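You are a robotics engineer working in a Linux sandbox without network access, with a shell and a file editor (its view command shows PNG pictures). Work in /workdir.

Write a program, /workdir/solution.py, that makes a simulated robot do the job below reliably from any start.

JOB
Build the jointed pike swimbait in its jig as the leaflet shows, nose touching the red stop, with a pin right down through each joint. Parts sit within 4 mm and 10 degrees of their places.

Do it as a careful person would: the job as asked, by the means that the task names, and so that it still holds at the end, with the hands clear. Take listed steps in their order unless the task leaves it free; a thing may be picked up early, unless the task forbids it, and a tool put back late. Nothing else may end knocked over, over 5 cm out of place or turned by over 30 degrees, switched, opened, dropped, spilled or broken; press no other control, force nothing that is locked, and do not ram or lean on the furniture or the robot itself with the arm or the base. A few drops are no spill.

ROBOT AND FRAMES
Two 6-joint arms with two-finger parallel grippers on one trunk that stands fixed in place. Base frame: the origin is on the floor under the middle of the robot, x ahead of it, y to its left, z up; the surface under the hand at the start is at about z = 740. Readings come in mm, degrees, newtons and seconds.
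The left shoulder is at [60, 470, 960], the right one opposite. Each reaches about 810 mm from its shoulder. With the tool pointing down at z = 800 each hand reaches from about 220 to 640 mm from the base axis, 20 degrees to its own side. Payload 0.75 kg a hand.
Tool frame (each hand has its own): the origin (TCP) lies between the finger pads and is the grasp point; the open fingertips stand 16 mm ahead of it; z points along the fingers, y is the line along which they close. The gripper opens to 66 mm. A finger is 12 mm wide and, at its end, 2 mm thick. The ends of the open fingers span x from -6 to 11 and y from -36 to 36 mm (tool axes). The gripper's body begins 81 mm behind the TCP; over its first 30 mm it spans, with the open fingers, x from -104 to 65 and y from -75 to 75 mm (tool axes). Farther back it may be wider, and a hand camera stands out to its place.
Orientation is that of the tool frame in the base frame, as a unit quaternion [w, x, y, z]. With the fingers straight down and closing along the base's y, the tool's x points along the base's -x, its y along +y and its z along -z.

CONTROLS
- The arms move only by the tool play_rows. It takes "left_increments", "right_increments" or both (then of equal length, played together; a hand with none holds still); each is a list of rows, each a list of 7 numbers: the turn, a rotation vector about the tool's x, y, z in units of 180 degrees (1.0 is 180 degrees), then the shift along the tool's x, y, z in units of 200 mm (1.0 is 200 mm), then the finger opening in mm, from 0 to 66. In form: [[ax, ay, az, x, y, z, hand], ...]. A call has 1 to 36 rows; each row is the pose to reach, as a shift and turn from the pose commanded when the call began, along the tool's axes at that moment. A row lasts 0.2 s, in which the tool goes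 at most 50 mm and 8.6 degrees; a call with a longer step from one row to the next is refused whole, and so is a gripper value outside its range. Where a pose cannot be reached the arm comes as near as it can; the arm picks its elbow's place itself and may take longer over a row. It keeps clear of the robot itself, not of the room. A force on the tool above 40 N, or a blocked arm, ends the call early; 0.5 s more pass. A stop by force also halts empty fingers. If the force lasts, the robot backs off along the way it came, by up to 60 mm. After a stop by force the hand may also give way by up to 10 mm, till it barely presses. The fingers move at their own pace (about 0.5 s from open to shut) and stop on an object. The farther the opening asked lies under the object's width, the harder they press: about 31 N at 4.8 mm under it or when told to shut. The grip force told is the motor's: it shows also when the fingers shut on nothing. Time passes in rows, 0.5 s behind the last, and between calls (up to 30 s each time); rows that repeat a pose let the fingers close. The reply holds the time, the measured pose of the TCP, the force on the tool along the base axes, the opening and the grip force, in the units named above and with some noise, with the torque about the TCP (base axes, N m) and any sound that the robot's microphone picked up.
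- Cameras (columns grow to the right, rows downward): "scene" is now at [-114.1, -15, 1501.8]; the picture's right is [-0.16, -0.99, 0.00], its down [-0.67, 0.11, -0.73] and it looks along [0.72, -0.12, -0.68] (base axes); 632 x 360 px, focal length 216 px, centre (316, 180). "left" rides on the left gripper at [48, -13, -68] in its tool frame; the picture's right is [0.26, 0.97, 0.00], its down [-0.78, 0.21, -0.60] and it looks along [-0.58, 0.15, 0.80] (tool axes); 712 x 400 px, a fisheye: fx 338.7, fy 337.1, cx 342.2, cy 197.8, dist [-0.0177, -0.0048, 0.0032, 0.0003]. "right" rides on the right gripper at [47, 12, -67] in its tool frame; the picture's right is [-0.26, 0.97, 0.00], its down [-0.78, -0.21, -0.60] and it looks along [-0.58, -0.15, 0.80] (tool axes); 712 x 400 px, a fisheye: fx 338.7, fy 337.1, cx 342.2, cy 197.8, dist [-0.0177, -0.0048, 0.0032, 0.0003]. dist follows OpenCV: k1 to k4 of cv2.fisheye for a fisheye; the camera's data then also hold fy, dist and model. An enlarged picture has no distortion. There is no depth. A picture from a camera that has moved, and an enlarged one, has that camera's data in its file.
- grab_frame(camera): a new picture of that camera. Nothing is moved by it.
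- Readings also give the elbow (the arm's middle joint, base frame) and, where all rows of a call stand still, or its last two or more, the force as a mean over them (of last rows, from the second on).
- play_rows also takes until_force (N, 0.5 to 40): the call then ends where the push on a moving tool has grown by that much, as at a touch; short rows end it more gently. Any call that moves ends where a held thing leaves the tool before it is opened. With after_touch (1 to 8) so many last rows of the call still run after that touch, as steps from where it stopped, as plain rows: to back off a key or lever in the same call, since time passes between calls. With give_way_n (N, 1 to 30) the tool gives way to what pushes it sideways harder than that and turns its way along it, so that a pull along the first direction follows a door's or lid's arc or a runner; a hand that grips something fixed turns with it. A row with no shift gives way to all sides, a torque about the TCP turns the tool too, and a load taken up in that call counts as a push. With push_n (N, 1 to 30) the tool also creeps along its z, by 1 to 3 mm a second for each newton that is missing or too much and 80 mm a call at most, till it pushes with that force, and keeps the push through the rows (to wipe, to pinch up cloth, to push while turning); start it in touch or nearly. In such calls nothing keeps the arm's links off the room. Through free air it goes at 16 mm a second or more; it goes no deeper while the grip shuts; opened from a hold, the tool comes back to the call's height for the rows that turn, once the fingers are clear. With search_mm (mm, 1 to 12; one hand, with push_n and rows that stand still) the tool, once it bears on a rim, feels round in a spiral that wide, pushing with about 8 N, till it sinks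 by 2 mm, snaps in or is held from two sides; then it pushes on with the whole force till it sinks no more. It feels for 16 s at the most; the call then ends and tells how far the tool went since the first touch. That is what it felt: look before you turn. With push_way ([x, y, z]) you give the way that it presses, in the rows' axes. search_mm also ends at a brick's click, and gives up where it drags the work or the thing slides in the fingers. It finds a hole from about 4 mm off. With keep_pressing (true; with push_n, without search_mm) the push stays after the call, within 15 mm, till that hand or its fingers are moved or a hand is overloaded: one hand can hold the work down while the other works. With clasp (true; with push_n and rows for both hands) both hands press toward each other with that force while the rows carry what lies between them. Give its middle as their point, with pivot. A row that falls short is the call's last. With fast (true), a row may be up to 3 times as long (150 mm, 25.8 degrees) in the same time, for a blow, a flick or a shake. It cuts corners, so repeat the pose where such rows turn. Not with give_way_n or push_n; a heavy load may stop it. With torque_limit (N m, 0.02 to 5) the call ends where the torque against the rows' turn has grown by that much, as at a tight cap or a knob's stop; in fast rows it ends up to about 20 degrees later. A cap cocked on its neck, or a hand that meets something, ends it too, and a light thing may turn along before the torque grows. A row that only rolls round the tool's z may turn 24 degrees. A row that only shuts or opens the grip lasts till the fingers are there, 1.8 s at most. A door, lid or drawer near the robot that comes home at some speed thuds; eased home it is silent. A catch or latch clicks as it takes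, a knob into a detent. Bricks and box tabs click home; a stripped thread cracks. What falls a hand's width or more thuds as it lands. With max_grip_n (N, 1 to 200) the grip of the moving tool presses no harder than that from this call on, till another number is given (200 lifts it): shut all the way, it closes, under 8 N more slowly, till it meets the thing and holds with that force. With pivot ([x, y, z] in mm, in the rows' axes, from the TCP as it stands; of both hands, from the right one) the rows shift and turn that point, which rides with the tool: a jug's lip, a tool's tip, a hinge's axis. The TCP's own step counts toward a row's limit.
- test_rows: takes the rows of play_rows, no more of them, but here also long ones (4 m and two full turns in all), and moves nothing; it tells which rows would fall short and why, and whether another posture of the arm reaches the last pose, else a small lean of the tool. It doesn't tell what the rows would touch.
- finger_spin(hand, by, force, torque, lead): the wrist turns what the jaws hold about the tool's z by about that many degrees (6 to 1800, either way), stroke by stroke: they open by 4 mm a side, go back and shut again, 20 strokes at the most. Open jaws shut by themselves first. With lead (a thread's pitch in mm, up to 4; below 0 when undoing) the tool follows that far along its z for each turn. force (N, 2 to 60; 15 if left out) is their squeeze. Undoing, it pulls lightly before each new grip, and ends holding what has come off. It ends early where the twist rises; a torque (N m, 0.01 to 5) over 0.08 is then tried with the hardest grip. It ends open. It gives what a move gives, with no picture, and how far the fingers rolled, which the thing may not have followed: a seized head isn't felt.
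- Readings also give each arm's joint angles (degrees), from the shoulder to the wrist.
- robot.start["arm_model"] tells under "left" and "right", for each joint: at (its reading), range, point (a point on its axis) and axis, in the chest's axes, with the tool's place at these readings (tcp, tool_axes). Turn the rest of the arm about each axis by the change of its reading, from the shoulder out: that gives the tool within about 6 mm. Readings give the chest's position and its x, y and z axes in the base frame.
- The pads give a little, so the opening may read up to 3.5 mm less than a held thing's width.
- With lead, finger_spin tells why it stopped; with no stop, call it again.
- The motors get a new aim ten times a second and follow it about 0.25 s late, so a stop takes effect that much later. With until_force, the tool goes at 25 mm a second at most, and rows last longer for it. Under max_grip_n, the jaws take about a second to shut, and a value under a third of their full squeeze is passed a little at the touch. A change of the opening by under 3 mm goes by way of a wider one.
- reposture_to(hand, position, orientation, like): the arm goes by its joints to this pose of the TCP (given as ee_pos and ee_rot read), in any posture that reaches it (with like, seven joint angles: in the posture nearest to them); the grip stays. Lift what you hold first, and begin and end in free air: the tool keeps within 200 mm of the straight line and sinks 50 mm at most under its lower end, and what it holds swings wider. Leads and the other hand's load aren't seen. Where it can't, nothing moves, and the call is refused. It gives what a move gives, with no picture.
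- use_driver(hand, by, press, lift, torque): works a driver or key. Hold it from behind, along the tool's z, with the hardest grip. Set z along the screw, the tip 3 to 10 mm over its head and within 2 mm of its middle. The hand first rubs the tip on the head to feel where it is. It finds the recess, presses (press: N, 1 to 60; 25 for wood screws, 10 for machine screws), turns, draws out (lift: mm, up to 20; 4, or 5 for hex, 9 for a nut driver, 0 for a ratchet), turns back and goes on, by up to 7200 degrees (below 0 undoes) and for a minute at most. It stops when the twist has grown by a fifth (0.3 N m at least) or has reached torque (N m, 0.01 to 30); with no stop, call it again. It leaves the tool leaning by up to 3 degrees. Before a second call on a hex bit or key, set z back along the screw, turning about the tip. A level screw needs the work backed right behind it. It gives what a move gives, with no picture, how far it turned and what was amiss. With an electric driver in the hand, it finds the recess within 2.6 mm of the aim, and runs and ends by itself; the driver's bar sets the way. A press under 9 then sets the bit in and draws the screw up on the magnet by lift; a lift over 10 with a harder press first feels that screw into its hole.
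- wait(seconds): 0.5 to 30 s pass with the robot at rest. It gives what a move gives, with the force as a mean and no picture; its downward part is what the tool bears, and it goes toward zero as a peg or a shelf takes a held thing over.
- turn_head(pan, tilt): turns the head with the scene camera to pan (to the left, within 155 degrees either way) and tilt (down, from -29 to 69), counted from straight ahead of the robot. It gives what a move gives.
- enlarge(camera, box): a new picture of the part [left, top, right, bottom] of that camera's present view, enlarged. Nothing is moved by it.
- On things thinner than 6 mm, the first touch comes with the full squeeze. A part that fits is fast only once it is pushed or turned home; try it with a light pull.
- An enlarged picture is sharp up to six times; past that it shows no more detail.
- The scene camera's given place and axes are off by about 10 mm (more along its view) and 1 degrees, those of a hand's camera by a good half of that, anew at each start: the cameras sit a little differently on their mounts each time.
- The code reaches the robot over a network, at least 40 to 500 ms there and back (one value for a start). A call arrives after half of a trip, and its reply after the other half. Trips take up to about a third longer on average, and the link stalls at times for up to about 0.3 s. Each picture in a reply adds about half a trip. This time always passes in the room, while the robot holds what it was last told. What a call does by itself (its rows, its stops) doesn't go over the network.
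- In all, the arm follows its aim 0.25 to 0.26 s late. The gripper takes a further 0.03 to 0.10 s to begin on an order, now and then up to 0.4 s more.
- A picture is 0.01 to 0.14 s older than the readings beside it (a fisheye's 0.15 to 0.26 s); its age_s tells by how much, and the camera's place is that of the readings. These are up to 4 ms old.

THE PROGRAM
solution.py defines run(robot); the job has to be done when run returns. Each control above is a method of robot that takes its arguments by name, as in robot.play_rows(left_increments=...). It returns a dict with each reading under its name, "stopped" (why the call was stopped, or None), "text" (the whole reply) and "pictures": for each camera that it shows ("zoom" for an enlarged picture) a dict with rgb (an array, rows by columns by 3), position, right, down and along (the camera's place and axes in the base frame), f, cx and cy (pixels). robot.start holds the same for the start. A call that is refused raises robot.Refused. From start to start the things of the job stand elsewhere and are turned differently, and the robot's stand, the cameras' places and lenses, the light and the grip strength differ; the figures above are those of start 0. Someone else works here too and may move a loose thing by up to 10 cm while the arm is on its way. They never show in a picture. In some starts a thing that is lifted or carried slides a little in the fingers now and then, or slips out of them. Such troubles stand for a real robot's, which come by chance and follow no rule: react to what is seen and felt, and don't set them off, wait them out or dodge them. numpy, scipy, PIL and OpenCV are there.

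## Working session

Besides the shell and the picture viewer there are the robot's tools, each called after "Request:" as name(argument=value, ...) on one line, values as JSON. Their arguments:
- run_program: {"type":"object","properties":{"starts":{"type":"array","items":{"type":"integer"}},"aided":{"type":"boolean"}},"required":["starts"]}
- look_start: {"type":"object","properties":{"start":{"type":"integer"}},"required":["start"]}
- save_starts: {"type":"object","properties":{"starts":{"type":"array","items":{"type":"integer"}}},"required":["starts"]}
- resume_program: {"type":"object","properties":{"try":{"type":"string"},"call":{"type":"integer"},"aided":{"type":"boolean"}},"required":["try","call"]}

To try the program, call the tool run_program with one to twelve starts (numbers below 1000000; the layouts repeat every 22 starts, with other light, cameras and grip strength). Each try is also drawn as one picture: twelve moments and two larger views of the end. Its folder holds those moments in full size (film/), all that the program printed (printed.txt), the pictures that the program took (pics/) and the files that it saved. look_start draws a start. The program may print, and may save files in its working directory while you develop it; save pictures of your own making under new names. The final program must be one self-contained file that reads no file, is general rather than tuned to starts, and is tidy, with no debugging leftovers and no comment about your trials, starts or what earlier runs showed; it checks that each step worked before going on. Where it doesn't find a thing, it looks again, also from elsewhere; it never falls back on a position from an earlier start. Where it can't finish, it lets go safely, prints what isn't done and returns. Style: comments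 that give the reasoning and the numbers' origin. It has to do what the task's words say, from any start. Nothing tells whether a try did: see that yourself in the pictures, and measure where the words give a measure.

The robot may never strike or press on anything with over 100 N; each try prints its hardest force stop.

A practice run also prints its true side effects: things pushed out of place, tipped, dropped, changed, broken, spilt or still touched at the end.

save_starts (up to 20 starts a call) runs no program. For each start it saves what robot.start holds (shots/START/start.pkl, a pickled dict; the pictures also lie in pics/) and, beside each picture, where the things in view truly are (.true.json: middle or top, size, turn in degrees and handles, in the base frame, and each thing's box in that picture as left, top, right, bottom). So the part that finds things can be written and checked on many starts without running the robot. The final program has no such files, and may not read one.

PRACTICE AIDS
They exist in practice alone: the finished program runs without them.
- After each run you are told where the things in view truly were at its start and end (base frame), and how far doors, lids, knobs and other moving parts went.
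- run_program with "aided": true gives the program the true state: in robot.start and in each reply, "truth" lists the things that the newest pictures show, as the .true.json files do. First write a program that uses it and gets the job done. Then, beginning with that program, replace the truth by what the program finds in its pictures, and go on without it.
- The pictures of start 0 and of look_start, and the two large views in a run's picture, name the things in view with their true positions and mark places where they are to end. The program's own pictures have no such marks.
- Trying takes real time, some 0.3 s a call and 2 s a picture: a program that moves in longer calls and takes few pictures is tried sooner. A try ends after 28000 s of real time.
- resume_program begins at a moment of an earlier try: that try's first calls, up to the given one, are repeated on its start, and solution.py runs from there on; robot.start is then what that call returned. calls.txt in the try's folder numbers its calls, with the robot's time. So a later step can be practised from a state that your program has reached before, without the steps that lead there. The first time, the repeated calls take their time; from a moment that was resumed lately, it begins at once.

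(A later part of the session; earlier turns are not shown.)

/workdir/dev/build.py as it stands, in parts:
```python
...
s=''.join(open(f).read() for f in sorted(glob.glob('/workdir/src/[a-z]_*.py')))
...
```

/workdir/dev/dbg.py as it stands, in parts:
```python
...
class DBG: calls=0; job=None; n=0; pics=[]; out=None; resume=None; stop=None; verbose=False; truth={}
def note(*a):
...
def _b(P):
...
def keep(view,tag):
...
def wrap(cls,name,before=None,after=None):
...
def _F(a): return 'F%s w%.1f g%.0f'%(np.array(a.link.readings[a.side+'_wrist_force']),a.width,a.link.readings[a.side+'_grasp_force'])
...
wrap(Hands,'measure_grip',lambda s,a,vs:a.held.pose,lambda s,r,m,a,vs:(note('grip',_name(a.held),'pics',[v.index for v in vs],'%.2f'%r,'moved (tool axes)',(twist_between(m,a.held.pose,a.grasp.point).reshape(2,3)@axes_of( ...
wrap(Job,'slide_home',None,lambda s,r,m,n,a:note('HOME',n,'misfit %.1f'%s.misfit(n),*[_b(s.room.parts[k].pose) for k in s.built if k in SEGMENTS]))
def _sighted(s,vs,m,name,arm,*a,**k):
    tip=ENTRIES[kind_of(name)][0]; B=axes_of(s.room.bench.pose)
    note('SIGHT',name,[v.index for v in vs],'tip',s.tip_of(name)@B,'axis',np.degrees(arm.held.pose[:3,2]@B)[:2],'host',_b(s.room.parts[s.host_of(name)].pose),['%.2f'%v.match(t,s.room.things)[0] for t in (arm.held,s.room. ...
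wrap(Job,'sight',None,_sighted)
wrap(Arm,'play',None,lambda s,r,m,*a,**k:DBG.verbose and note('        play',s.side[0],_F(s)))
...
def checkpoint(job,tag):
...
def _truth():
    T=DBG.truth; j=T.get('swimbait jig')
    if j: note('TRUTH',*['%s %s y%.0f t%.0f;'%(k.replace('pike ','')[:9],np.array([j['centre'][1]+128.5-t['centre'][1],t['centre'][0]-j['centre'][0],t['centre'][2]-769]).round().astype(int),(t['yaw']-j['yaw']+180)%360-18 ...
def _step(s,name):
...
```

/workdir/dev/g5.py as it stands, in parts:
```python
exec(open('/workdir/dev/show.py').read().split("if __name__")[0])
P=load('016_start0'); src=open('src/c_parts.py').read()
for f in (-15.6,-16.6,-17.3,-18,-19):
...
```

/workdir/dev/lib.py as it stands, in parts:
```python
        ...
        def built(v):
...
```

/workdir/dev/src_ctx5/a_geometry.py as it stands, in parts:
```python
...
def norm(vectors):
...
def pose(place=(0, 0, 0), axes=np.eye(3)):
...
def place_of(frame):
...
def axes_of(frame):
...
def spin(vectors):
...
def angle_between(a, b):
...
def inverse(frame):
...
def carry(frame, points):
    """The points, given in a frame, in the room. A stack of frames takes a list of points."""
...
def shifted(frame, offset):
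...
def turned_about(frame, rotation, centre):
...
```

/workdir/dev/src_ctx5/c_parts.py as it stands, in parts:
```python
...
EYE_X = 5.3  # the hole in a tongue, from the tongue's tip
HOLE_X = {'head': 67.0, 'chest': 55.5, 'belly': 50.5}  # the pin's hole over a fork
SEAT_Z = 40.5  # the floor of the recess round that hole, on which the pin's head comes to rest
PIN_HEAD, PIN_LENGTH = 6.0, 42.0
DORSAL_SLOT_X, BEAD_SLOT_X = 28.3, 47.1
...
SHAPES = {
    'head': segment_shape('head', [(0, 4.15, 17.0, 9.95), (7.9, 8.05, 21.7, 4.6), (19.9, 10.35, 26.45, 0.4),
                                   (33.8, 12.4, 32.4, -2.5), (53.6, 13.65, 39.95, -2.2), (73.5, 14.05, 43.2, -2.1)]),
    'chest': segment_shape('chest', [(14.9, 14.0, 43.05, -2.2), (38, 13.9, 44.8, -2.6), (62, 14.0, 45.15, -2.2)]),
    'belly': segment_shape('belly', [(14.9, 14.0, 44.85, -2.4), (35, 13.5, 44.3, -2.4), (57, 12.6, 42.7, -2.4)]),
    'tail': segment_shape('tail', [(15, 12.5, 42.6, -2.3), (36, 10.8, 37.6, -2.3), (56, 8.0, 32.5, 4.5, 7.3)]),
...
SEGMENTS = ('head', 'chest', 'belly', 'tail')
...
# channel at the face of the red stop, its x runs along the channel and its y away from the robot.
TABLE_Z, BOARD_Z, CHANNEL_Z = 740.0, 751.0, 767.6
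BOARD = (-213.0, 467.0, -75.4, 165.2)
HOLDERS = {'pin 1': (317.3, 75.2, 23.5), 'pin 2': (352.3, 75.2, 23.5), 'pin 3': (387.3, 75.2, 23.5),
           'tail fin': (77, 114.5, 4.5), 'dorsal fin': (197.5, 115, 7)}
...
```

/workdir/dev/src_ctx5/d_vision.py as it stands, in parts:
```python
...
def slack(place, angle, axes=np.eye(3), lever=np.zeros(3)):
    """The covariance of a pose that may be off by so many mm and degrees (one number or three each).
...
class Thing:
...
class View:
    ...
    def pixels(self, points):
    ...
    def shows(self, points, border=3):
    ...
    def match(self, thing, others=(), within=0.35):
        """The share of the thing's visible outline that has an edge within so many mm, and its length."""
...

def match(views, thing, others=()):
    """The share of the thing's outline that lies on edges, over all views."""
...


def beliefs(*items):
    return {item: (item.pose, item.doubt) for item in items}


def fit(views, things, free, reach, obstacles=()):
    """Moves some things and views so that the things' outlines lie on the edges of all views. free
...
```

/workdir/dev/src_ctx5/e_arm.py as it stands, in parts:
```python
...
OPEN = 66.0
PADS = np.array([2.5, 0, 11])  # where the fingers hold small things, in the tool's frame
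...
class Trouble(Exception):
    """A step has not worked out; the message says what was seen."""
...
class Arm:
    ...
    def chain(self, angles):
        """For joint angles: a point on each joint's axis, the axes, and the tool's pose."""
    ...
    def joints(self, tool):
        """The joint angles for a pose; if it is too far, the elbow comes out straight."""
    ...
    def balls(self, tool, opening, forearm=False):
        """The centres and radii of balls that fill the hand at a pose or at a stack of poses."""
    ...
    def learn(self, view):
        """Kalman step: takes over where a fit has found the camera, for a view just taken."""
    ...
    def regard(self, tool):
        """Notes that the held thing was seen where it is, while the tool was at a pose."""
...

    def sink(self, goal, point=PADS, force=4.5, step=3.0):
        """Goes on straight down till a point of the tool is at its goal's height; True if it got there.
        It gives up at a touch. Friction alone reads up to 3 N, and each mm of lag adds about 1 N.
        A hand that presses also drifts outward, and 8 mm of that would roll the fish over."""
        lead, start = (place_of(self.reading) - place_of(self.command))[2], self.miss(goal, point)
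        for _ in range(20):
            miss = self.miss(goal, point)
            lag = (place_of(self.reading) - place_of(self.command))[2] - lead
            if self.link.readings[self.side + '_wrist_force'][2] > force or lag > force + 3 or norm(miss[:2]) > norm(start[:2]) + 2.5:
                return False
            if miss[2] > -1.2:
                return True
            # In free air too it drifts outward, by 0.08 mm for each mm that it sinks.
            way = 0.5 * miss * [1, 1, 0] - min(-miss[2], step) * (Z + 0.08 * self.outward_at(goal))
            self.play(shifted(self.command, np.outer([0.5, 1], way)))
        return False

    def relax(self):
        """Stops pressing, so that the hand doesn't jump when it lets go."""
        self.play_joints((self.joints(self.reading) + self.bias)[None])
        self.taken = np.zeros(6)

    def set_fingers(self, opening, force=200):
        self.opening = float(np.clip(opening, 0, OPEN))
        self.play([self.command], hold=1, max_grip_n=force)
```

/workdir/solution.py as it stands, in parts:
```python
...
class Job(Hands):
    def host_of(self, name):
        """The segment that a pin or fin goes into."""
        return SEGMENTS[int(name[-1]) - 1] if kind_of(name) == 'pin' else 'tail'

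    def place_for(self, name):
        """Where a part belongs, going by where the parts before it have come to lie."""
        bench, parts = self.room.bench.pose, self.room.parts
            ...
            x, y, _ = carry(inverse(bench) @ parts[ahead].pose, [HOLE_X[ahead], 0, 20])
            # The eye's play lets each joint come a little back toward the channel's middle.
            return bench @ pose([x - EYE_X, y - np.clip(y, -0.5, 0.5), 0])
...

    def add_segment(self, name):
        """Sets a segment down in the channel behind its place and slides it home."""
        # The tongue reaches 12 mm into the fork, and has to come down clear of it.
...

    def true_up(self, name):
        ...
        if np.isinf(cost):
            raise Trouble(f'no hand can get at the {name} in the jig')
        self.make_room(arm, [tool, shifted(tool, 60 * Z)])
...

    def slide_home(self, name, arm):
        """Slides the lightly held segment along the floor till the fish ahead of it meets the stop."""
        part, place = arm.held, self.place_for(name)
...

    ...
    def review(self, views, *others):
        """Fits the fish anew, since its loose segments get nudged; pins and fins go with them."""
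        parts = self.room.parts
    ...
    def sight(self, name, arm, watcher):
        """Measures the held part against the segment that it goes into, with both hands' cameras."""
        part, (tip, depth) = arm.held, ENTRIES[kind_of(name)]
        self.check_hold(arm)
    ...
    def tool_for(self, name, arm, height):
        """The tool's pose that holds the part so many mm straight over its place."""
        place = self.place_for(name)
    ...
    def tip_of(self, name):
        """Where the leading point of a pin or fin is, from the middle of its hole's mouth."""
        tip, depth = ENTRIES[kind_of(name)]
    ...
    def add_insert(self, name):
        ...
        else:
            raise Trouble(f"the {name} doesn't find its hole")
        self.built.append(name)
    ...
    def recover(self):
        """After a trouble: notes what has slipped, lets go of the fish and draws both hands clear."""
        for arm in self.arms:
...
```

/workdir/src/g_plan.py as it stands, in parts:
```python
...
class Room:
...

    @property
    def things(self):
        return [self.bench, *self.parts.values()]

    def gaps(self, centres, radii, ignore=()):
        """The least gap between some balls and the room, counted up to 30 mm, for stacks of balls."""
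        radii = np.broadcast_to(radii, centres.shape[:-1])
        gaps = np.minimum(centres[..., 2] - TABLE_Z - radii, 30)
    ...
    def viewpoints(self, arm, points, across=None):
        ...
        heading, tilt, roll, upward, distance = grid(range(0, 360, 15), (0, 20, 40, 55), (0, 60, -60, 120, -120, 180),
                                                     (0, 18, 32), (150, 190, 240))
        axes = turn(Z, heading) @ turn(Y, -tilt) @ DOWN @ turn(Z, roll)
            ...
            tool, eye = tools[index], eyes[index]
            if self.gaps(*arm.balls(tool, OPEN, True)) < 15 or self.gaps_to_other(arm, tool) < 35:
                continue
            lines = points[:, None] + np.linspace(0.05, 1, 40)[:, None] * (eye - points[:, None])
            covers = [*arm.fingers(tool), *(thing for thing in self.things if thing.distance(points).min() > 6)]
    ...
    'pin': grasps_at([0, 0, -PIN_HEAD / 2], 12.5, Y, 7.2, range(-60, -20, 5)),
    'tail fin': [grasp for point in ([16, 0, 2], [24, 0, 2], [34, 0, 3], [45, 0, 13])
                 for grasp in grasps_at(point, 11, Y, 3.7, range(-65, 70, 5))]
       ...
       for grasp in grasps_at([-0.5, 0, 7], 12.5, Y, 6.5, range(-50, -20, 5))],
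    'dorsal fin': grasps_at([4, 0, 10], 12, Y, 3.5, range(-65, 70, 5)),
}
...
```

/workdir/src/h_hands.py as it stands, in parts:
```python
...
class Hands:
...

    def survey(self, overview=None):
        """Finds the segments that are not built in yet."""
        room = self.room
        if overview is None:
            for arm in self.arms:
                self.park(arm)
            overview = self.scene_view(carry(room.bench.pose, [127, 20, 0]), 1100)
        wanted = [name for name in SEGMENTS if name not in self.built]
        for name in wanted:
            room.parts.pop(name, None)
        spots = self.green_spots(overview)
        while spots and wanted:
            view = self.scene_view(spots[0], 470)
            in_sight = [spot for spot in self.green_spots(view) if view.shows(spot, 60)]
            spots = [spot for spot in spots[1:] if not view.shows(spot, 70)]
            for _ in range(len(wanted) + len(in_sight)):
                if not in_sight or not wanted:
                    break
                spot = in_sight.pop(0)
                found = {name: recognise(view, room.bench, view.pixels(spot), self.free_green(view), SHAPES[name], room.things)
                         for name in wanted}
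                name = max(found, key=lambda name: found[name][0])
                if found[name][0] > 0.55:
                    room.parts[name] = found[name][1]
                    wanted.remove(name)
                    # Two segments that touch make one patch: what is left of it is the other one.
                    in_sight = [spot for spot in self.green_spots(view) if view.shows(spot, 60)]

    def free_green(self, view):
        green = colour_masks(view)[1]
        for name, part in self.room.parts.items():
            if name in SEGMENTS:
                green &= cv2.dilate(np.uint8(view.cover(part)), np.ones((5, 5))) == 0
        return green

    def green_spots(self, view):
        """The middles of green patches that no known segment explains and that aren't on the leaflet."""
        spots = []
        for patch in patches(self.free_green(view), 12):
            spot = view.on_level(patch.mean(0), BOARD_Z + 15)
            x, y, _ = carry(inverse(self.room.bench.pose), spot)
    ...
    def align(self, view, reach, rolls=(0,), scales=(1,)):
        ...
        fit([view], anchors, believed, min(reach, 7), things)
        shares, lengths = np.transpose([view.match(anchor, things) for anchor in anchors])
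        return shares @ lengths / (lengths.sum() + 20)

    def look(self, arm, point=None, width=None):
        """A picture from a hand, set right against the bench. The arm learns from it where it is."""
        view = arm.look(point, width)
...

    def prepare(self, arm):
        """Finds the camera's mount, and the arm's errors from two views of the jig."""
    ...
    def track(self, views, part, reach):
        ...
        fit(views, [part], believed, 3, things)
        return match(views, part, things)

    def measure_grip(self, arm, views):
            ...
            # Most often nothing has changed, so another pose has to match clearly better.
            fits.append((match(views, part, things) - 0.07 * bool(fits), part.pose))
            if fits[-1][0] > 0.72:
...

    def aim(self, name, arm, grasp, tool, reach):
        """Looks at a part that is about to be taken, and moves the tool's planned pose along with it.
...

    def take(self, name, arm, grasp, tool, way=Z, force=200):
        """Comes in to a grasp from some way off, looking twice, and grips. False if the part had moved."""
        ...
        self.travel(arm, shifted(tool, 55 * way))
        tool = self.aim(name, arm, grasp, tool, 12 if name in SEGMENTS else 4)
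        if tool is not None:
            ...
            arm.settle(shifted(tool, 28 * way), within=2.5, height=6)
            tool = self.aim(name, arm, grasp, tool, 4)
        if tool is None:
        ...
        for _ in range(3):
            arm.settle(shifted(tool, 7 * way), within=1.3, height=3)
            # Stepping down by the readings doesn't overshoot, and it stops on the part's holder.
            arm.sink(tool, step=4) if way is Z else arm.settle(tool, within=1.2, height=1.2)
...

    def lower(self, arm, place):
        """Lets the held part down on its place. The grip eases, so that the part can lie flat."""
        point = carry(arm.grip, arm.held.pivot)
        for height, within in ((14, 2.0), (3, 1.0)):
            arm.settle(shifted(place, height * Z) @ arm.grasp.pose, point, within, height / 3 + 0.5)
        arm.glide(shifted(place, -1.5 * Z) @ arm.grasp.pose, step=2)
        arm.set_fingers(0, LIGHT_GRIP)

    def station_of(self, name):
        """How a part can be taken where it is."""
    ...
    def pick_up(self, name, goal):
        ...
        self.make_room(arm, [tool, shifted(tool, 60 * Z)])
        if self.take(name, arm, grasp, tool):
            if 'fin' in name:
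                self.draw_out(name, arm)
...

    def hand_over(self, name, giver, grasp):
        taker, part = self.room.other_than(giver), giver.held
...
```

```bash
cd /workdir && cat > /tmp/e.py <<'EOF'
exec(open('/workdir/dev/sub.py').read())
sub('src/c_parts.py','740.0, 751.0, 767.6','740.0, 751.4, 768.7')
# ---- arm
between('src/e_arm.py','    def sink(self','    def relax(self','''    def sink(self, goal, point=PADS, force=4.5, step=3.0):
        """Goes on straight down till a point of the tool is at its goal's height; True if it got there.
        It gives up at a touch. Friction alone reads up to 3 N, and each mm of lag adds about 1 N.
        A hand that presses also drifts outward, and 8 mm of that would roll the fish over."""
        down = self.joints(shifted(self.reading, -5 * Z)) - self.joints(self.reading)
        crossing = np.where(abs(down) > self.PLAY / 4, np.sign(down) * self.PLAY - self.taken, 0)
        command = self.chain(self.joints(self.command) + 0.8 * crossing)[2]
        lead, start = (place_of(self.reading) - place_of(command))[2], self.miss(goal, point)
        for count in range(20):
            miss = self.miss(goal, point)
            lag = (place_of(self.reading) - place_of(command))[2] - lead
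            if count and (self.push > force or lag > force + 3 or norm(miss[:2]) > norm(start[:2]) + 2.5):
                return False
            if miss[2] > -1.2:
                return True
            # In free air too it drifts outward, by 0.08 mm for each mm that it sinks.
            way = 0.5 * miss * [1, 1, 0] - min(-miss[2], step) * (Z + 0.08 * self.outward_at(goal))
            self.play(shifted(command, np.outer([0.5, 1], way)))
            command = self.command
        return False

    def draw_out(self, way, length):
        """Pulls the held part out of its socket; True if it came. A hand that is held back swings inward,
        which locks the part harder. So it goes by short steps, aimed a little outward."""
        start = self.tool
        for _ in range(10):
            risen = -self.miss(start, PADS) @ way
            if risen > length or self.push < -11:  # with more, the board would come along
                break
            self.glide(shifted(start, (risen + 6) * way + 2 * self.outward_at(start)), step=3)
        return -self.miss(start, PADS) @ way > length

''')
sub('src/e_arm.py','''    @property
    def tool(self):''','''    @property
    def push(self):
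        """How hard the tool presses down, in N."""
        return self.link.readings[self.side + '_wrist_force'][2]

    @property
    def tool(self):''')
# ---- plan
sub('src/g_plan.py',"""            if self.gaps(*arm.balls(tool, OPEN, True)) < 15 or self.gaps_to_other(arm, tool) < 35:
                continue
""","""            arm.lens.pose = tool @ arm.mount
            # The other hand needs room to rise.
            if (not arm.lens.shows(points, 25).all() or self.gaps(*arm.balls(tool, OPEN, True)) < 15
                    or self.gaps_to_other(arm, shifted(tool, np.outer([0, -35], Z))).min() < 30):
                continue
""")
sub('src/g_plan.py',"(0, 18, 32), (150, 190, 240))","(0, 12, 24), (150, 190, 240))")
# ---- hands
between('src/h_hands.py','    def aim(self','    def take(self','''    def aim(self, name, arm, grasp, tool):
        """Looks at a part that is about to be taken, and moves the tool's planned pose along with it.
        Gives None if the part has to be planned for anew."""
        part, reach = self.room.parts[name], 12 if name in SEGMENTS else 5
        before, fixed = part.pose, self.holder_of(name) or name in self.built
        view = self.look(arm) if name in SEGMENTS else self.look(arm, part.centre, 100)
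        if not view.shows(carry(part.pose, grasp.point), 30):
            return tool  # to a camera under the hand, the part shows only from nearer by
        part.doubt = part.doubt + slack([reach / 4, reach / 4, reach / 12], [1, 1, reach / 4])
        if self.track([view], part, reach) < 0.45:
            part.pose = before
            if not fixed:
                del self.room.parts[name]
                return None
        moved = carry(part.pose, grasp.point) - carry(before, grasp.point)
        # A part that stands in its holder is at the edge of the reach, so the tool keeps its angle.
        goal = shifted(tool, moved) if self.is_holstered(name) else part.pose @ inverse(before) @ tool
        return goal if norm(moved) < 8 and angle_between(goal, tool) < 12 else None

    def is_holstered(self, name):
        """Whether a part stands in one of the holders."""
        part = self.room.parts[name]
        places = [place for holder, place in HOLDERS.items() if kind_of(holder) == kind_of(name)]
        return any(norm(carry(self.room.bench.pose, place) - place_of(part.pose)) < 8 for place in places) and part.pose[2, 2] > 0.9

''')
sub('src/h_hands.py',"self.aim(name, arm, grasp, tool, 12 if name in SEGMENTS else 4)","self.aim(name, arm, grasp, tool)")
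sub('src/h_hands.py',"self.aim(name, arm, grasp, tool, 4)","self.aim(name, arm, grasp, tool)")
sub('src/h_hands.py',"""            arm.settle(shifted(tool, 7 * way), within=1.3, height=3)
""","""            arm.settle(shifted(tool, 8 * way), within=1.6, height=3.5)
""")
between('src/h_hands.py','    def lower(self','    def station_of(','''    def lower(self, arm, place):
        """Lets the held part down on its place. The grip eases, so that the part can lie flat."""
        point = carry(arm.grip, arm.held.pivot)
        arm.settle(shifted(place, 12 * Z) @ arm.grasp.pose, point, 1.5, 4)
        arm.sink(shifted(place, -2.5 * Z) @ arm.grasp.pose, point, step=5)
        arm.set_fingers(0, LIGHT_GRIP)

''')
between('src/h_hands.py',"        if self.take(name, arm, grasp, tool):\n            if 'fin'","    def hand_over(",'''        holstered = self.is_holstered(name)
        if self.take(name, arm, grasp, tool):
            if holstered and not arm.draw_out(arm.held.pose[:3, 2], 18 if kind_of(name) == 'pin' else 11):
                self.let_go(arm, grasp.width)
                del self.room.parts[name]
                raise Trouble(f'the {name} sticks in its holder')
            arm.glide(shifted(arm.tool, (42 if holstered else 60) * Z), step=10)
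            self.check_hold(arm)

''')
between('src/h_hands.py',"    def survey(self","    def free_green(",'''    def survey(self, overview=None):
        """Finds the loose segments anew, and such pins and fins as have been lost."""
        room = self.room
        if overview is None:
            for arm in self.arms:
                self.park(arm)
            overview = self.scene_view(carry(room.bench.pose, [127, 20, 0]), 1100)
            fit([overview], [room.bench], beliefs(overview), 12, room.things)
        wanted = [name for name in SEGMENTS if name not in self.built and not self.holder_of(name)]
        for name in wanted:
            room.parts.pop(name, None)
        spots = self.green_spots(overview)
        while spots and wanted:
            view = self.scene_view(spots[0], 470)
            in_sight = [spot for spot in self.green_spots(view) if view.shows(spot, 60)]
            spots = [spot for spot in spots[1:] if not view.shows(spot, 70)]
            for _ in range(len(wanted) + len(in_sight)):
                if not in_sight or not wanted:
                    break
                spot = in_sight.pop(0)
                found = {name: recognise(view, room.bench, view.pixels(spot), self.free_green(view), SHAPES[name], room.things)
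                         for name in wanted}
                name = max(found, key=lambda name: found[name][0])
                if found[name][0] > 0.55:
                    room.parts[name] = found[name][1]
                    wanted.remove(name)
                    # Two segments that touch make one patch: what is left of it is the other one.
                    in_sight = [spot for spot in self.green_spots(view) if view.shows(spot, 60)]
        for name in HOLDERS:
            if name not in room.parts:
                self.seek(name)

    def seek(self, name):
        """Looks for a pin or fin in its holder."""
        part = Thing(SHAPES[kind_of(name)], self.room.bench.pose @ pose(HOLDERS[name]), slack([1, 1, 0.7], 4))
        view = self.scene_view(part.centre, 440)
        self.align(view, 8)
        if self.track([view], part, 3) > 0.5:
            self.room.parts[name] = part

''')
EOF
python3 /tmp/e.py
cat > src/i_job.py <<'EOF'


# ---------------------------------------------------------------------------------------------
# The job, in the leaflet's order.
# ---------------------------------------------------------------------------------------------

STEPS = ('head', 'chest', 'pin 1', 'belly', 'pin 2', 'tail', 'pin 3', 'tail fin', 'dorsal fin')

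# For each part that goes into a hole: its leading point, how far that goes down from the mouth, and
# the point on which a fingertip can press it home.
Entry = collections.namedtuple('Entry', 'tip depth top')
ENTRIES = {'pin': Entry([0, 0, -PIN_LENGTH], PIN_LENGTH - PIN_HEAD, [0, 0, 0]),
           'tail fin': Entry([0, 0, -10.3], 24.0, [0, 0, 10.3]),
           'dorsal fin': Entry([0, 0, -15], 13.5, [4, 0, 17])}


class Job(Hands):
    def host_of(self, name):
        """The segment that a pin or fin goes into."""
        return SEGMENTS[int(name[-1]) - 1] if kind_of(name) == 'pin' else 'tail'

    def place_for(self, name):
        """Where a part belongs, going by where the parts before it have come to lie."""
        bench, parts = self.room.bench.pose, self.room.parts
        if name == 'head':
            return bench
        if name in SEGMENTS:
            ahead = SEGMENTS[SEGMENTS.index(name) - 1]
            x, y, _ = carry(inverse(bench) @ parts[ahead].pose, [HOLE_X[ahead], 0, 20])
            # The eye's play lets each joint come a little back toward the channel's middle.
            return bench @ pose([x - EYE_X, y - np.clip(y, -0.5, 0.5), 0])
        host = self.host_of(name)
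        spot = {'pin': [HOLE_X.get(host), 0, SEAT_Z + PIN_HEAD], 'tail fin': [BEAD_SLOT_X, 0, 21.6],
                'dorsal fin': [DORSAL_SLOT_X, 0, 41.5]}[kind_of(name)]
        return parts[host].pose @ pose(spot)

    # ----- measuring the fish

    def on_bench(self, name, point):
        return carry(inverse(self.room.bench.pose) @ self.room.parts[name].pose, point)

    def nose_gap(self):
        return self.on_bench('head', [0, 0, 13])[0]

    def misfit(self, name):
        """How many mm a segment's eye lies off the hole ahead of it."""
        ahead = SEGMENTS[SEGMENTS.index(name) - 1]
        return norm((self.on_bench(name, [EYE_X, 0, 20]) - self.on_bench(ahead, [HOLE_X[ahead], 0, 20]))[:2])

    def off_middle(self, name):
        return abs(self.on_bench(name, SHAPES[name].centre)[1])

    def review(self, views, *others):
        """Fits the fish anew, since its loose segments get nudged; pins and fins go with them."""
        parts, things = self.room.parts, self.room.things
        segments = [parts[name] for name in self.built if name in SEGMENTS]
        if not segments:
            return
        seats = {name: inverse(parts[self.host_of(name)].pose) @ parts[name].pose
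                 for name in self.built if name not in SEGMENTS}
        along, fits = self.room.bench.pose[:3, 0], []
        for segment in segments:
            segment.doubt = slack([1.5, 1.5, 0.2], [1.5, 0.3, 1.5], axes_of(segment.pose))
        believed = beliefs(*others, *segments, *views)
        # The rails keep the fish within 3 mm sideways, but it can be drawn along the channel.
        for shift in (0, 4, -4, 8, 12, 16):
            moved = {item: (shifted(frame, shift * along * (item in segments)), doubt) for item, (frame, doubt) in believed.items()}
            for item in moved:
                item.pose = moved[item][0]
            fit(views, [*others, *segments, self.room.bench], moved, 2.5, things)
            fits.append((match(views, segments, things) - 0.05 * bool(shift), beliefs(*moved)))
            if fits[-1][0] > 0.55:
                break
        for item, (frame, doubt) in max(fits, key=lambda found: found[0])[1].items():
            item.pose, item.doubt = frame, doubt
        for name, seat in seats.items():
            parts[name].pose = parts[self.host_of(name)].pose @ seat

    def proud(self, name, views):
        """How many mm a pin or fin stands above its seat; None if it isn't in its hole at all."""
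        part, place, things, fits = self.room.parts[name], self.place_for(name), self.room.things, []
        for height in np.arange(0, ENTRIES[kind_of(name)].depth - 2, 2.5):
            part.pose, part.doubt = place @ pose(height * Z), slack([0.4, 0.4, 1.5], 3)
            fit(views, [part], beliefs(part), 2, things)
            fits.append((match(views, [part], things), part.pose))
        score, part.pose = max(fits, key=lambda found: found[0])
        return (place_of(part.pose) - place_of(place))[2] if score > 0.45 else None

    def inspect(self):
        """Pictures of the fish from two sides, to which its segments are fitted."""
        bench, views = self.room.bench.pose, []
        for arm, across in zip(self.arms, (bench[:3, 0], bench[:3, 1])):
            self.go_see(arm, carry(bench, [[x, 0, 50] for x in (40, 120, 200)]), across)
            views += [self.look(arm, carry(bench, [x, 0, 28]), 150) for x in (55, 185)]
        self.review(views)
        return views

    # ----- the segments

    def add_segment(self, name):
        """Sets a segment down in the channel behind its place and slides it home."""
        # The tongue reaches 12 mm into the fork, and has to come down clear of it.
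        run_up = pose([7 if name == 'head' else 20, 0, 0])
        arm, view = self.fetch(name, Station(self.place_for(name) @ run_up))
        self.measure_grip(arm, [view])
        arm.settle(shifted(self.place_for(name) @ run_up, 14 * Z) @ arm.grasp.pose, within=3, height=4)
        view = self.look(arm)
        self.measure_grip(arm, [view])
        self.review([view])
        self.lower(arm, self.place_for(name) @ run_up)
        self.slide_home(name, arm, self.place_for(name))

    def slide_home(self, name, arm, place):
        """Slides the lightly held segment along the floor till the fish ahead of it meets the stop."""
        part, along = arm.held, place[:3, 0]
        if name not in self.built:
            self.built.append(name)
        # Pushed hard, a soft arm swerves; so it goes only just beyond the touch.
        place = shifted(place, -(0.7 + max(0, self.nose_gap()) * (name != 'head')) * along)
        goal, point = place @ arm.grasp.pose, carry(arm.grip, part.pivot)
        goal = shifted(goal, (-arm.miss(goal, point)[2] - 0.5) * Z)
        for behind in np.arange(-arm.miss(goal, point) @ along - 6, 1, -6):
            arm.glide(shifted(goal, behind * along), step=2)
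        for _ in range(4):
            short, aside, _ = arm.miss(goal, point) @ axes_of(place)
            if short > -1.2 and abs(aside) < 0.8:
                break
            arm.nudge(axes_of(place) @ [0.7 * min(short, 0), 0.7 * aside, 0], point)
        self.let_go(arm, arm.grasp.width)
        part.pose, part.doubt = place, slack([3, 2, 0.3], [2, 0.5, 3], axes_of(place))
        view = self.look(arm)
        self.track([view], part, 10)
        self.review([view])

    def hand_at(self, name, grasps, station):
        """The hand that gets most easily at a part of the fish, its grasp and its tool's pose."""
        costs, tools = zip(*(station.rate(self.room, arm, self.room.parts[name], grasps) for arm in self.arms))
        hand, index = np.unravel_index(np.argmin(costs), np.shape(costs))
        if np.isinf(costs[hand][index]):
            raise Trouble(f'no hand can get at the {name} in the jig')
        self.make_room(self.arms[hand], [tools[hand][index], shifted(tools[hand][index], 60 * Z)])
        return self.arms[hand], grasps[index], tools[hand][index]

    def true_up(self, name, centred=False):
        """Takes a segment lightly where it lies, and slides it to its place or to the channel's middle."""
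        arm, grasp, tool = self.hand_at(name, GRASPS[name], Station(self.room.parts[name].pose))
        if self.take(name, arm, grasp, tool, force=LIGHT_GRIP):
            x = self.on_bench(name, [0, 0, 0])[0] * (name != 'head')
            self.slide_home(name, arm, self.room.bench.pose @ pose(x * X) if centred else self.place_for(name))

    # ----- the pins and fins

    def sight(self, name, arm, watcher):
        """Measures the held part against the segment that it goes into, with both hands' cameras.
        True if the watching hand shows both of them clearly."""
        part, (tip, depth, _) = arm.held, ENTRIES[kind_of(name)]
        self.check_hold(arm)
        middle = (part.centre + carry(self.place_for(name), tip) + depth * Z) / 2
        views = [self.look(hand, middle, 100) for hand in (watcher, arm)]
        self.measure_grip(arm, views)
        part.doubt = slack(0.7, 3, lever=part.centre - carry(arm.tool, PADS))
        self.review(views, part)
        arm.regard(views[1].pose @ inverse(arm.mount))
        arm.learn(views[1])
        host = self.room.parts[self.host_of(name)]
        return min(match(views[:1], [thing], self.room.things) for thing in (part, host)) > 0.42

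    def tool_for(self, name, arm, height):
        """The tool's pose that holds the part so many mm straight over its place."""
        place = self.place_for(name)
        if kind_of(name) == 'pin':
            swing = spin(np.cross(arm.held.pose[:3, 2], place[:3, 2]))
            place = pose(place_of(place), swing @ axes_of(arm.held.pose))
        return place @ pose(height * Z) @ arm.grasp.pose

    def tip_of(self, name):
        """Where the leading point of a pin or fin is, from the middle of its hole's mouth."""
        tip, depth, _ = ENTRIES[kind_of(name)]
        return carry(self.room.parts[name].pose, tip) - carry(self.place_for(name) @ pose(depth * Z), tip)

    def add_insert(self, name):
        """Steers a pin or fin into its hole, while the other hand looks on along the closing axis."""
        kind = kind_of(name)
        tip, depth, _ = ENTRIES[kind]
        place = shifted(self.place_for(name), (6 if kind == 'pin' else 2) * Z)
        goal = Station(place @ SPINS if kind == 'pin' else place, sights=tip - np.outer([1, 6, 12], Z), lever=15)
        arm, _ = self.fetch(name, goal)
        watcher, mouth = self.room.other_than(arm), carry(self.place_for(name), tip) + depth * Z
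        arm.land(self.tool_for(name, arm, depth + 10), carry(arm.grip, tip), 0, tries=1)
        for skip in (0, 4, 15):
            self.go_see(watcher, mouth + np.outer([5, 25, 50], Z), np.cross(Z, arm.tool[:3, 1]), skip)
            if self.sight(name, arm, watcher):
                break
        else:
            raise Trouble(f"the {name} and its hole can't be made out")
        for _ in range(12):
            arm.land(self.tool_for(name, arm, depth + 3), carry(arm.grip, tip), 0.8)
            # Under load the hand gives way by up to 3 mm unread, so it takes more than that to be in.
            if (self.sight(name, arm, watcher) and norm(self.tip_of(name)[:2]) < 1.0
                    and arm.sink(self.tool_for(name, arm, depth - 7), carry(arm.grip, tip))):
                break
        else:
            raise Trouble(f"the {name} doesn't find its hole")
        self.built.append(name)
        # The fingers stop short of the segment's back; once through the eye, a pin drops by itself.
        arm.sink(self.tool_for(name, arm, 11 if kind == 'pin' else -3), force=7, step=5)
        self.let_go(arm, arm.grasp.width)
        self.seat(name, watcher)

    def seat(self, name, watcher):
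        """Checks that a pin or fin is right down, and presses it home if it isn't."""
        for tries in range(4):
            if tries:
                self.go_see(watcher, place_of(self.place_for(name)) + np.outer([5, 25], Z), self.room.bench.pose[:3, 0])
            view = self.look(watcher, place_of(self.place_for(name)), 100)
            self.review([view])
            proud = self.proud(name, [view])
            if proud is None and tries:
                self.built.remove(name)
                del self.room.parts[name]
                raise Trouble(f'the {name} is not in its hole')
            if proud is not None and proud < 2:
                return
            if proud is not None:
                # A pin that stands this high rests on the tongue, beside the eye.
                if kind_of(name) == 'pin' and (proud > 17 or tries):
                    self.true_up(SEGMENTS[int(name[-1])])
                else:
                    self.press(name)

    def press(self, name):
        """Presses a pin or fin down with the tips of the shut fingers."""
        part, top = self.room.parts[name], ENTRIES[kind_of(name)].top
        poses = turned_about(part.pose, axes_of(SPINS), carry(part.pose, top))
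        arm, grasp, tool = self.hand_at(name, grasps_at(top, 18, Y, 0, range(-25, 30, 5)), Station(poses))
        arm.opening = 0
        self.travel(arm, shifted(tool, 45 * Z))
        self.look(arm)
        arm.land(shifted(tool, 3 * Z), PADS, 1.2)
        arm.sink(shifted(tool, place_of(self.place_for(name)) - place_of(part.pose) - 5 * Z), force=7, step=4)
        arm.glide(shifted(arm.tool, 55 * Z), step=12)

    # ----- the whole

    def begin(self):
        for arm in self.arms:
            self.park(arm)
        self.survey(self.find_room())
        for arm in reversed(self.arms):
            self.prepare(arm)
            if arm.side == 'right':
                self.park(arm)

    def step(self, name):
        if name not in SEGMENTS:
            return self.add_insert(name)
        self.add_segment(name)
        for _ in range(3):
            # A pin's point finds the eye from 2.2 mm off; the head is pushed up to the stop later too.
            if self.nose_gap() > 4 or self.off_middle(name) > 2.2 if name == 'head' else self.misfit(name) > 1.7:
                self.true_up(name)

    def finish(self):
        """Pushes the fish up to the stop and sets right what the inspection shows. Gives what is amiss."""
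        for tries in range(5):
            views = self.inspect()
            heights = {name: self.proud(name, views) for name in STEPS if name not in SEGMENTS}
            standing = [name for name, height in heights.items() if height is None or height > 2.5]
            worst = max(SEGMENTS, key=self.off_middle)
            faults = [f'the {name} is not right down' for name in standing]
            faults += [f"the {worst} lies off the channel's middle"] * int(self.off_middle(worst) > 2.2)
            faults += ['the nose is off the stop'] * int(self.nose_gap() > 0.8)
            if tries == 4 or tries and not faults:
                return faults
            for name in standing:
                self.seat(name, self.arms[0])
            self.true_up(worst if self.off_middle(worst) > 1.5 else 'belly', centred=True)

    def recover(self):
        """After a trouble: notes what has slipped, lets go of the fish and draws both hands clear."""
        for arm in self.arms:
            with contextlib.suppress(Trouble):
                self.check_hold(arm)
            with contextlib.suppress(Trouble):
                if arm.held in self.anchors or arm.held is None and arm.opening == 0:
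                    self.let_go(arm, arm.width)
                elif self.room.gaps(*arm.balls(arm.tool, arm.width)) < 25:
                    arm.glide(shifted(arm.tool, 50 * Z))

    def work(self):
        if self.room is None:
            self.begin()
        for _ in range(6):
            try:
                for name in STEPS:
                    if name not in self.built:
                        self.step(name)
                print(self.finish())
                break
            except Trouble as trouble:
                print(trouble)
                self.recover()
        for arm in self.arms:
            self.park(arm)


def run(robot):
    Job(robot).work()
EOF
cat > /tmp/e.py <<'EOF'
exec(open('/workdir/dev/sub.py').read())
between('src/d_vision.py','def match(views','def beliefs','''def match(views, things, others=()):
    """The share of the things' outlines that lies on edges, over all views."""
    shares, lengths = np.transpose([view.match(thing, others) for view in views for thing in things])
    return shares @ lengths / (lengths.sum() + 5)


''')
sub('src/h_hands.py',"return match(views, part, things)","return match(views, [part], things)")
sub('src/h_hands.py',"fits.append((match(views, part, things)","fits.append((match(views, [part], things)")
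between('src/h_hands.py',"        shares, lengths = np.transpose([view.match(anchor","\n    def look(","        return match([view], anchors, things)\n")
sub('src/h_hands.py',"    def prepare(self, arm):",'''    def go_see(self, arm, points, across=None, skip=0):
        """Brings a hand to where its camera shows some points, passing over the best few places if told."""
        arm.opening = 0 if arm.held else OPEN
        for tool in itertools.islice(self.room.viewpoints(arm, points, across), skip, skip + 8):
            angles = self.room.route(arm, tool)
            if angles is not None:
                arm.sweep(angles)
                return self.look(arm)
        raise Trouble(f'the {arm.side} hand finds no place to look from')

    def prepare(self, arm):''')
sub('dev/dbg.py',"lambda s,r,m,n,a:note('HOME',n,'misfit %.1f'%s.misfit(n),","lambda s,r,m,n,a,p:note('HOME',n,'misfit %.1f'%(s.misfit(n) if n!='head' else 0),")
between('dev/dbg.py',"def _sighted(","wrap(Job,'sight'","""_review=Job.review
def review(s,vs,*o):
    _review(s,vs,*o); DBG.views=vs; [keep(v,'review') for v in vs]; S=[s.room.parts[k] for k in s.built if k in SEGMENTS]
    if S and not o: note('review',[v.index for v in vs],'%.2f'%match(vs,S,s.room.things),*['%s'%s.on_bench(k,SHAPES[k].centre) for k in s.built if k in SEGMENTS],'nose %.1f'%s.nose_gap())
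Job.review=review
def _sighted(s,r,m,name,arm,*a,**k):
    vs=DBG.views; B=axes_of(s.room.bench.pose)
    note('SIGHT',name,r,[v.index for v in vs],'tip',s.tip_of(name)@B,'axis',np.degrees(arm.held.pose[:3,2]@B)[:2],'host',_b(s.room.parts[s.host_of(name)].pose),['%.2f'%v.match(t,s.room.things)[0] for t in (arm.held,s.room.parts[s.host_of(name)]) for v in vs]); [keep(v,'sight') for v in vs]
wrap(Job,'proud',None,lambda s,r,m,n,vs:(note('PROUD',n,r if r is None else round(r,1),[v.index for v in vs],'%.2f'%match(vs,[s.room.parts[n]],s.room.things),_b(s.room.parts[n].pose)),[keep(v,'proud') for v in vs]))
wrap(Job,'press',lambda s,n:note('PRESS',n))
wrap(Job,'true_up',lambda s,n,**k:note('TRUE_UP',n,k))
wrap(Job,'inspect',None,lambda s,r,m:_truth())
wrap(Job,'finish',lambda s:checkpoint(s,'finish'))
wrap(Arm,'draw_out',lambda s,*a,**k:DBG.calls,lambda s,r,m,*a,**k:note('draw_out',r,DBG.calls-m,_F(s)))
""")
sub('dev/dbg.py',".round().astype(int),(t['yaw']",".round(1),(t['yaw']")
sub('dev/dbg.py',"j['centre'][1]+128.5-t['centre'][1]","j['centre'][1]+129-t['centre'][1]")
EOF
python3 /tmp/e.py; python3 dev/build.py dbg.py && python3 dev/mock.py 0 4 8; tail -30 /tmp/mock/0/log.txt | cut -c1-170
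```

```text
2151 lines
[]
start 0 built 9 calls 343 sim 472 cpu 11
[]
start 4 built 9 calls 348 sim 464 cpu 11
[]
start 8 built 9 calls 367 sim 508 cpu 21
 320  438.6 take belly left at [30.  0. 22.] tilt 30 camera up
 322  448.0 travel l [132.1   0.   85.3] r[173.9   0.   46.6] miss [-0.3  0.2 -0.1] q [ -38.   45.   65.  -29.   54. -113.] F[0.5 0.1 0.4] w66.0 g0
 323  448.0    align pic 80 reach 60 score 0.90 moved [ 0.  0.  0.  0. -0. -0.]
 324  449.5    glide l miss [-0.1 -0.2  0.3] F[0.5 0.1 0.4] w43.2 g0 
 324  449.5 settle l True 1 miss [-0.1 -0.2  0.3] F[0.5 0.1 0.4] w43.2 g0
 325  449.5    align pic 81 reach 60 score 0.90 moved [ 0.  0.  0. -0.  0. -0.]
 326  450.8    glide l miss [ 0.3  0.  -1. ] F[0.5 0.1 0.4] w43.2 g0 
 326  450.8 settle l True 1 miss [ 0.3  0.  -1. ] F[0.5 0.1 0.4] w43.2 g0
 328  453.0 sink l True 2 miss [ 0.3 -0.2  0.2] F[0.5 0.1 0.4] w43.2 g0
 329  454.1 fingers l F[0.5 0.1 0.4] w26.5 g0
 331  456.1 fingers l F[0.5 0.1 0.4] w43.2 g0
 332  457.8    glide l miss [-0.4 -0.1  0.9] F[0.5 0.1 0.4] w43.2 g0 
 333  457.8    align pic 82 reach 60 score 0.90 moved [ 0.  0.  0. -0. -0.  0.]
 333  457.8 track belly pics [82] 0.90 [109.1   0.    0. ] r[0. 0. 0.] moved [0. 0. 0. 0. 0. 0.]
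 333  457.8 review [82] 0.90 [36.1  0.  21.6] [91.3  0.  22.6] [137.6   0.   22.4] [182.3   0.   21.3] nose -0.7
 333  457.8 HOME belly misfit 1.4 [-0.7  0.   0. ] r[0. 0. 0.] [60.3  0.   0. ] r[0. 0. 0.] [109.1   0.    0. ] r[0. 0. 0.] [154.3   0.    0. ] r[0. 0. 0.]
 335  462.3    align pic 83 reach 60 score 0.90 moved [ 0.  0.  0. -0.  0. -0.]
 336  462.3    align pic 84 reach 60 score 0.90 moved [ 0.  0.  0. -0.  0. -0.]
 337  462.3    align pic 85 reach 60 score 0.90 moved [ 0.  0.  0. -0.  0. -0.]
 339  463.8    align pic 86 reach 60 score 0.90 moved [ 0.  0.  0.  0. -0. -0.]
 340  463.8    align pic 87 reach 60 score 0.90 moved [ 0.  0.  0.  0. -0. -0.]
 341  463.8    align pic 88 reach 60 score 0.90 moved [ 0.  0.  0.  0. -0. -0.]
 341  463.8 review [84, 85, 87, 88] 0.90 [36.1  0.  21.6] [91.3  0.  22.6] [137.6   0.   22.4] [182.3   0.   21.3] nose -0.7
 341  463.8 PROUD pin 1 0.0 [84, 85, 87, 88] 0.90 [66.3  0.  46.5] r[0. 0. 0.]
 341  463.8 PROUD pin 2 0.0 [84, 85, 87, 88] 0.90 [115.8   0.   46.5] r[0. 0. 0.]
 341  463.8 PROUD pin 3 0.0 [84, 85, 87, 88] 0.90 [159.6   0.   46.5] r[0. 0. 0.]
 341  463.8 PROUD tail fin 0.0 [84, 85, 87, 88] 0.90 [201.4   0.   21.6] r[0. 0. 0.]
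 341  463.8 PROUD dorsal fin 0.0 [84, 85, 87, 88] 0.90 [182.6   0.   41.5] r[0. 0. 0.]
 343  471.8 === CHECKPOINT end
 343  471.8 real 11 s, 89 pictures
```

Request:
run_program(starts=[22,26,28,30], aided=true)

```text
start 22: the program ran to its end; ended at 601 s after 433 calls; force stops 0; side effects: pk pin1 is still touched; picture: runs/027_start22/film.png
truly, at the start (base frame, mm): pike head middle [379.0, 300.0, 761.0], turned -109.0 degrees; pike chest segment middle [467.0, 223.0, 773.0], turned -5.0 degrees; pike belly segment middle [389.0, 1.0, 762.0], turned -178.0 degrees; pike tail segment middle [585.0, 369.0, 772.0], turned 75.0 degrees; hinge pin middle [559.0, -209.0, 772.0], turned -90.0 degrees; tail fin middle [600.0, 72.0, 774.0], turned -90.0 degrees; dorsal fin middle [600.0, -22.0, 779.0], turned -90.0 degrees; swimbait jig middle [485.0, 47.0, 771.0], turned -90.0 degrees; swimbait board middle [530.0, 50.0, 756.0], turned -90.0 degrees
truly, at the end (base frame, mm): pike head middle [483.0, 138.0, 790.0], turned -90.0 degrees; pike chest segment middle [483.0, 82.0, 791.0], turned -89.0 degrees; pike belly segment middle [482.0, 15.0, 791.0], turned -91.0 degrees; pike tail segment middle [585.0, 369.0, 772.0], turned 75.0 degrees; hinge pin middle [483.0, 108.0, 794.0], turned -57.0 degrees; hinge pin middle [334.0, -548.0, 971.0], turned 98.0 degrees; hinge pin middle [559.0, -209.0, 772.0], turned -90.0 degrees; tail fin middle [600.0, 72.0, 774.0], turned -90.0 degrees; dorsal fin middle [600.0, -22.0, 779.0], turned -90.0 degrees; yellow lead middle [520.0, 515.0, 742.0]; black lead middle [521.0, 600.0, 742.0]; yellow lead middle [520.0, -500.0, 742.0]; black lead middle [521.0, -415.0, 742.0]; yellow plug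 middle [648.0, 535.0, 747.0], turned -90.0 degrees; yellow plug middle [648.0, 495.0, 747.0], turned -90.0 degrees; black plug middle [646.0, 580.0, 747.0], turned -90.0 degrees
the pin 2 doesn't find its hole
no hand can bring the pin 2 to its place
no hand can bring the pin 2 to its place
no hand can bring the pin 2 to its place
no hand can bring the pin 2 to its place
no hand can bring the pin 2 to its place

start 26: the program ran to its end; ended at 636 s after 421 calls; force stops 0; side effects: none; picture: runs/027_start26/film.png
truly, at the start (base frame, mm): pike head middle [387.0, 75.0, 765.0], turned -167.0 degrees; pike chest segment middle [562.0, 203.0, 773.0], turned 66.0 degrees; pike belly segment middle [373.0, 193.0, 762.0], turned -39.0 degrees; pike tail segment middle [499.0, 429.0, 772.0], turned -30.0 degrees; hinge pin middle [559.0, -89.0, 772.0], turned -90.0 degrees; hinge pin middle [559.0, -124.0, 772.0], turned -90.0 degrees; hinge pin middle [559.0, -159.0, 772.0], turned -90.0 degrees; tail fin middle [600.0, 123.0, 774.0], turned -90.0 degrees; dorsal fin middle [600.0, 28.0, 779.0], turned -90.0 degrees; swimbait jig middle [485.0, 98.0, 771.0], turned -90.0 degrees; swimbait board middle [530.0, 100.0, 756.0], turned -90.0 degrees; black lead middle [521.0, -365.0, 742.0]
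truly, at the end (base frame, mm): pike head middle [484.0, 189.0, 790.0], turned -91.0 degrees; pike chest segment middle [484.0, 134.0, 791.0], turned -91.0 degrees; pike belly segment middle [484.0, 86.0, 791.0], turned -90.0 degrees; pike tail segment middle [485.0, 41.0, 790.0], turned -86.0 degrees; hinge pin middle [484.0, 158.0, 794.0], turned -103.0 degrees; hinge pin middle [483.0, 109.0, 794.0], turned -11.0 degrees; hinge pin middle [485.0, 64.0, 794.0], turned -32.0 degrees; tail fin middle [487.0, -7.0, 793.0], turned -89.0 degrees; dorsal fin middle [485.0, 38.0, 815.0], turned -86.0 degrees; yellow lead middle [521.0, -450.0, 742.0]; yellow lead middle [520.0, 565.0, 742.0]; black lead middle [520.0, 650.0, 742.0]; black lead middle [521.0, -365.0, 742.0]; yellow plug middle [648.0, -470.0, 747.0], turned -90.0 degrees; yellow plug middle [648.0, -430.0, 747.0], turned -90.0 degrees; yellow plug middle [648.0, 545.0, 747.0], turned -90.0 degrees
no hand can get at the tail fin in the jig
[]

start 28: the program ran to its end; ended at 84 s after 42 calls; force stops 0; side effects: none; picture: runs/027_start28/film.png
truly, at the start (base frame, mm): pike head middle [369.0, 293.0, 752.0], turned 55.0 degrees; pike chest segment middle [556.0, 302.0, 773.0], turned -5.0 degrees; pike belly segment middle [550.0, -278.0, 773.0], turned -83.0 degrees; pike tail segment middle [395.0, 129.0, 761.0], turned 99.0 degrees; tail fin middle [600.0, 72.0, 774.0], turned -90.0 degrees; dorsal fin middle [600.0, -22.0, 779.0], turned -90.0 degrees; swimbait jig middle [485.0, 47.0, 771.0], turned -90.0 degrees; swimbait board middle [530.0, 50.0, 756.0], turned -90.0 degrees
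truly, at the end (base frame, mm): pike head middle [466.0, 339.0, 788.0], turned -150.0 degrees; pike chest segment middle [556.0, 302.0, 773.0], turned -5.0 degrees; pike belly segment middle [550.0, -278.0, 773.0], turned -83.0 degrees; pike tail segment middle [395.0, 129.0, 761.0], turned 99.0 degrees; tail fin middle [600.0, 72.0, 774.0], turned -90.0 degrees; yellow lead middle [520.0, 515.0, 742.0]; black lead middle [521.0, 600.0, 742.0]; yellow lead middle [520.0, -500.0, 742.0]; black lead middle [521.0, -415.0, 742.0]; yellow plug middle [648.0, 535.0, 747.0], turned -90.0 degrees; black plug middle [646.0, 580.0, 747.0], turned -90.0 degrees; yellow plug middle [648.0, 495.0, 747.0], turned -90.0 degrees; black plug middle [646.0, 620.0, 747.0], turned -90.0 degrees; yellow plug middle [648.0, -520.0, 747.0], turned -90.0 degrees; yellow plug middle [648.0, -480.0, 747.0], turned -90.0 degrees; black plug middle [646.0, -435.0, 747.0], turned -90.0 degrees
no free way for the left arm
no free way for the left arm
no free way for the left arm
no free way for the left arm
no free way for the left arm
no free way for the left arm

start 30: the program ran to its end; ended at 781 s after 519 calls; force stops 0; side effects: none; picture: runs/027_start30/film.png
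truly, at the start (base frame, mm): pike head middle [385.0, 85.0, 761.0], turned -127.0 degrees; pike chest segment middle [478.0, 366.0, 766.0], turned -71.0 degrees; pike belly segment middle [385.0, -34.0, 766.0], turned 5.0 degrees; pike tail segment middle [625.0, 121.0, 772.0], turned 125.0 degrees; tail fin middle [600.0, 22.0, 774.0], turned -90.0 degrees; dorsal fin middle [600.0, -72.0, 779.0], turned -90.0 degrees; swimbait jig middle [485.0, -3.0, 771.0], turned -90.0 degrees; swimbait board middle [530.0, 0.0, 756.0], turned -90.0 degrees
truly, at the end (base frame, mm): pike head middle [484.0, 89.0, 790.0], turned -89.0 degrees; pike chest segment middle [484.0, 34.0, 791.0], turned -89.0 degrees; pike belly segment middle [484.0, -14.0, 791.0], turned -91.0 degrees; pike tail segment middle [485.0, -59.0, 790.0], turned -85.0 degrees; hinge pin middle [484.0, 59.0, 794.0], turned -11.0 degrees; hinge pin middle [485.0, 9.0, 794.0], turned 5.0 degrees; hinge pin middle [484.0, -36.0, 794.0], turned -6.0 degrees; tail fin middle [489.0, -106.0, 793.0], turned -85.0 degrees; dorsal fin middle [485.0, -61.0, 815.0], turned -85.0 degrees; yellow lead middle [520.0, -550.0, 742.0]; black lead middle [521.0, 550.0, 742.0]; black lead middle [521.0, -465.0, 742.0]; yellow lead middle [520.0, 465.0, 742.0]; yellow plug middle [648.0, -530.0, 747.0], turned -90.0 degrees; yellow plug middle [648.0, -570.0, 747.0], turned -90.0 degrees; black plug middle [646.0, -485.0, 747.0], turned -90.0 degrees
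no free way for the right arm
[]
```

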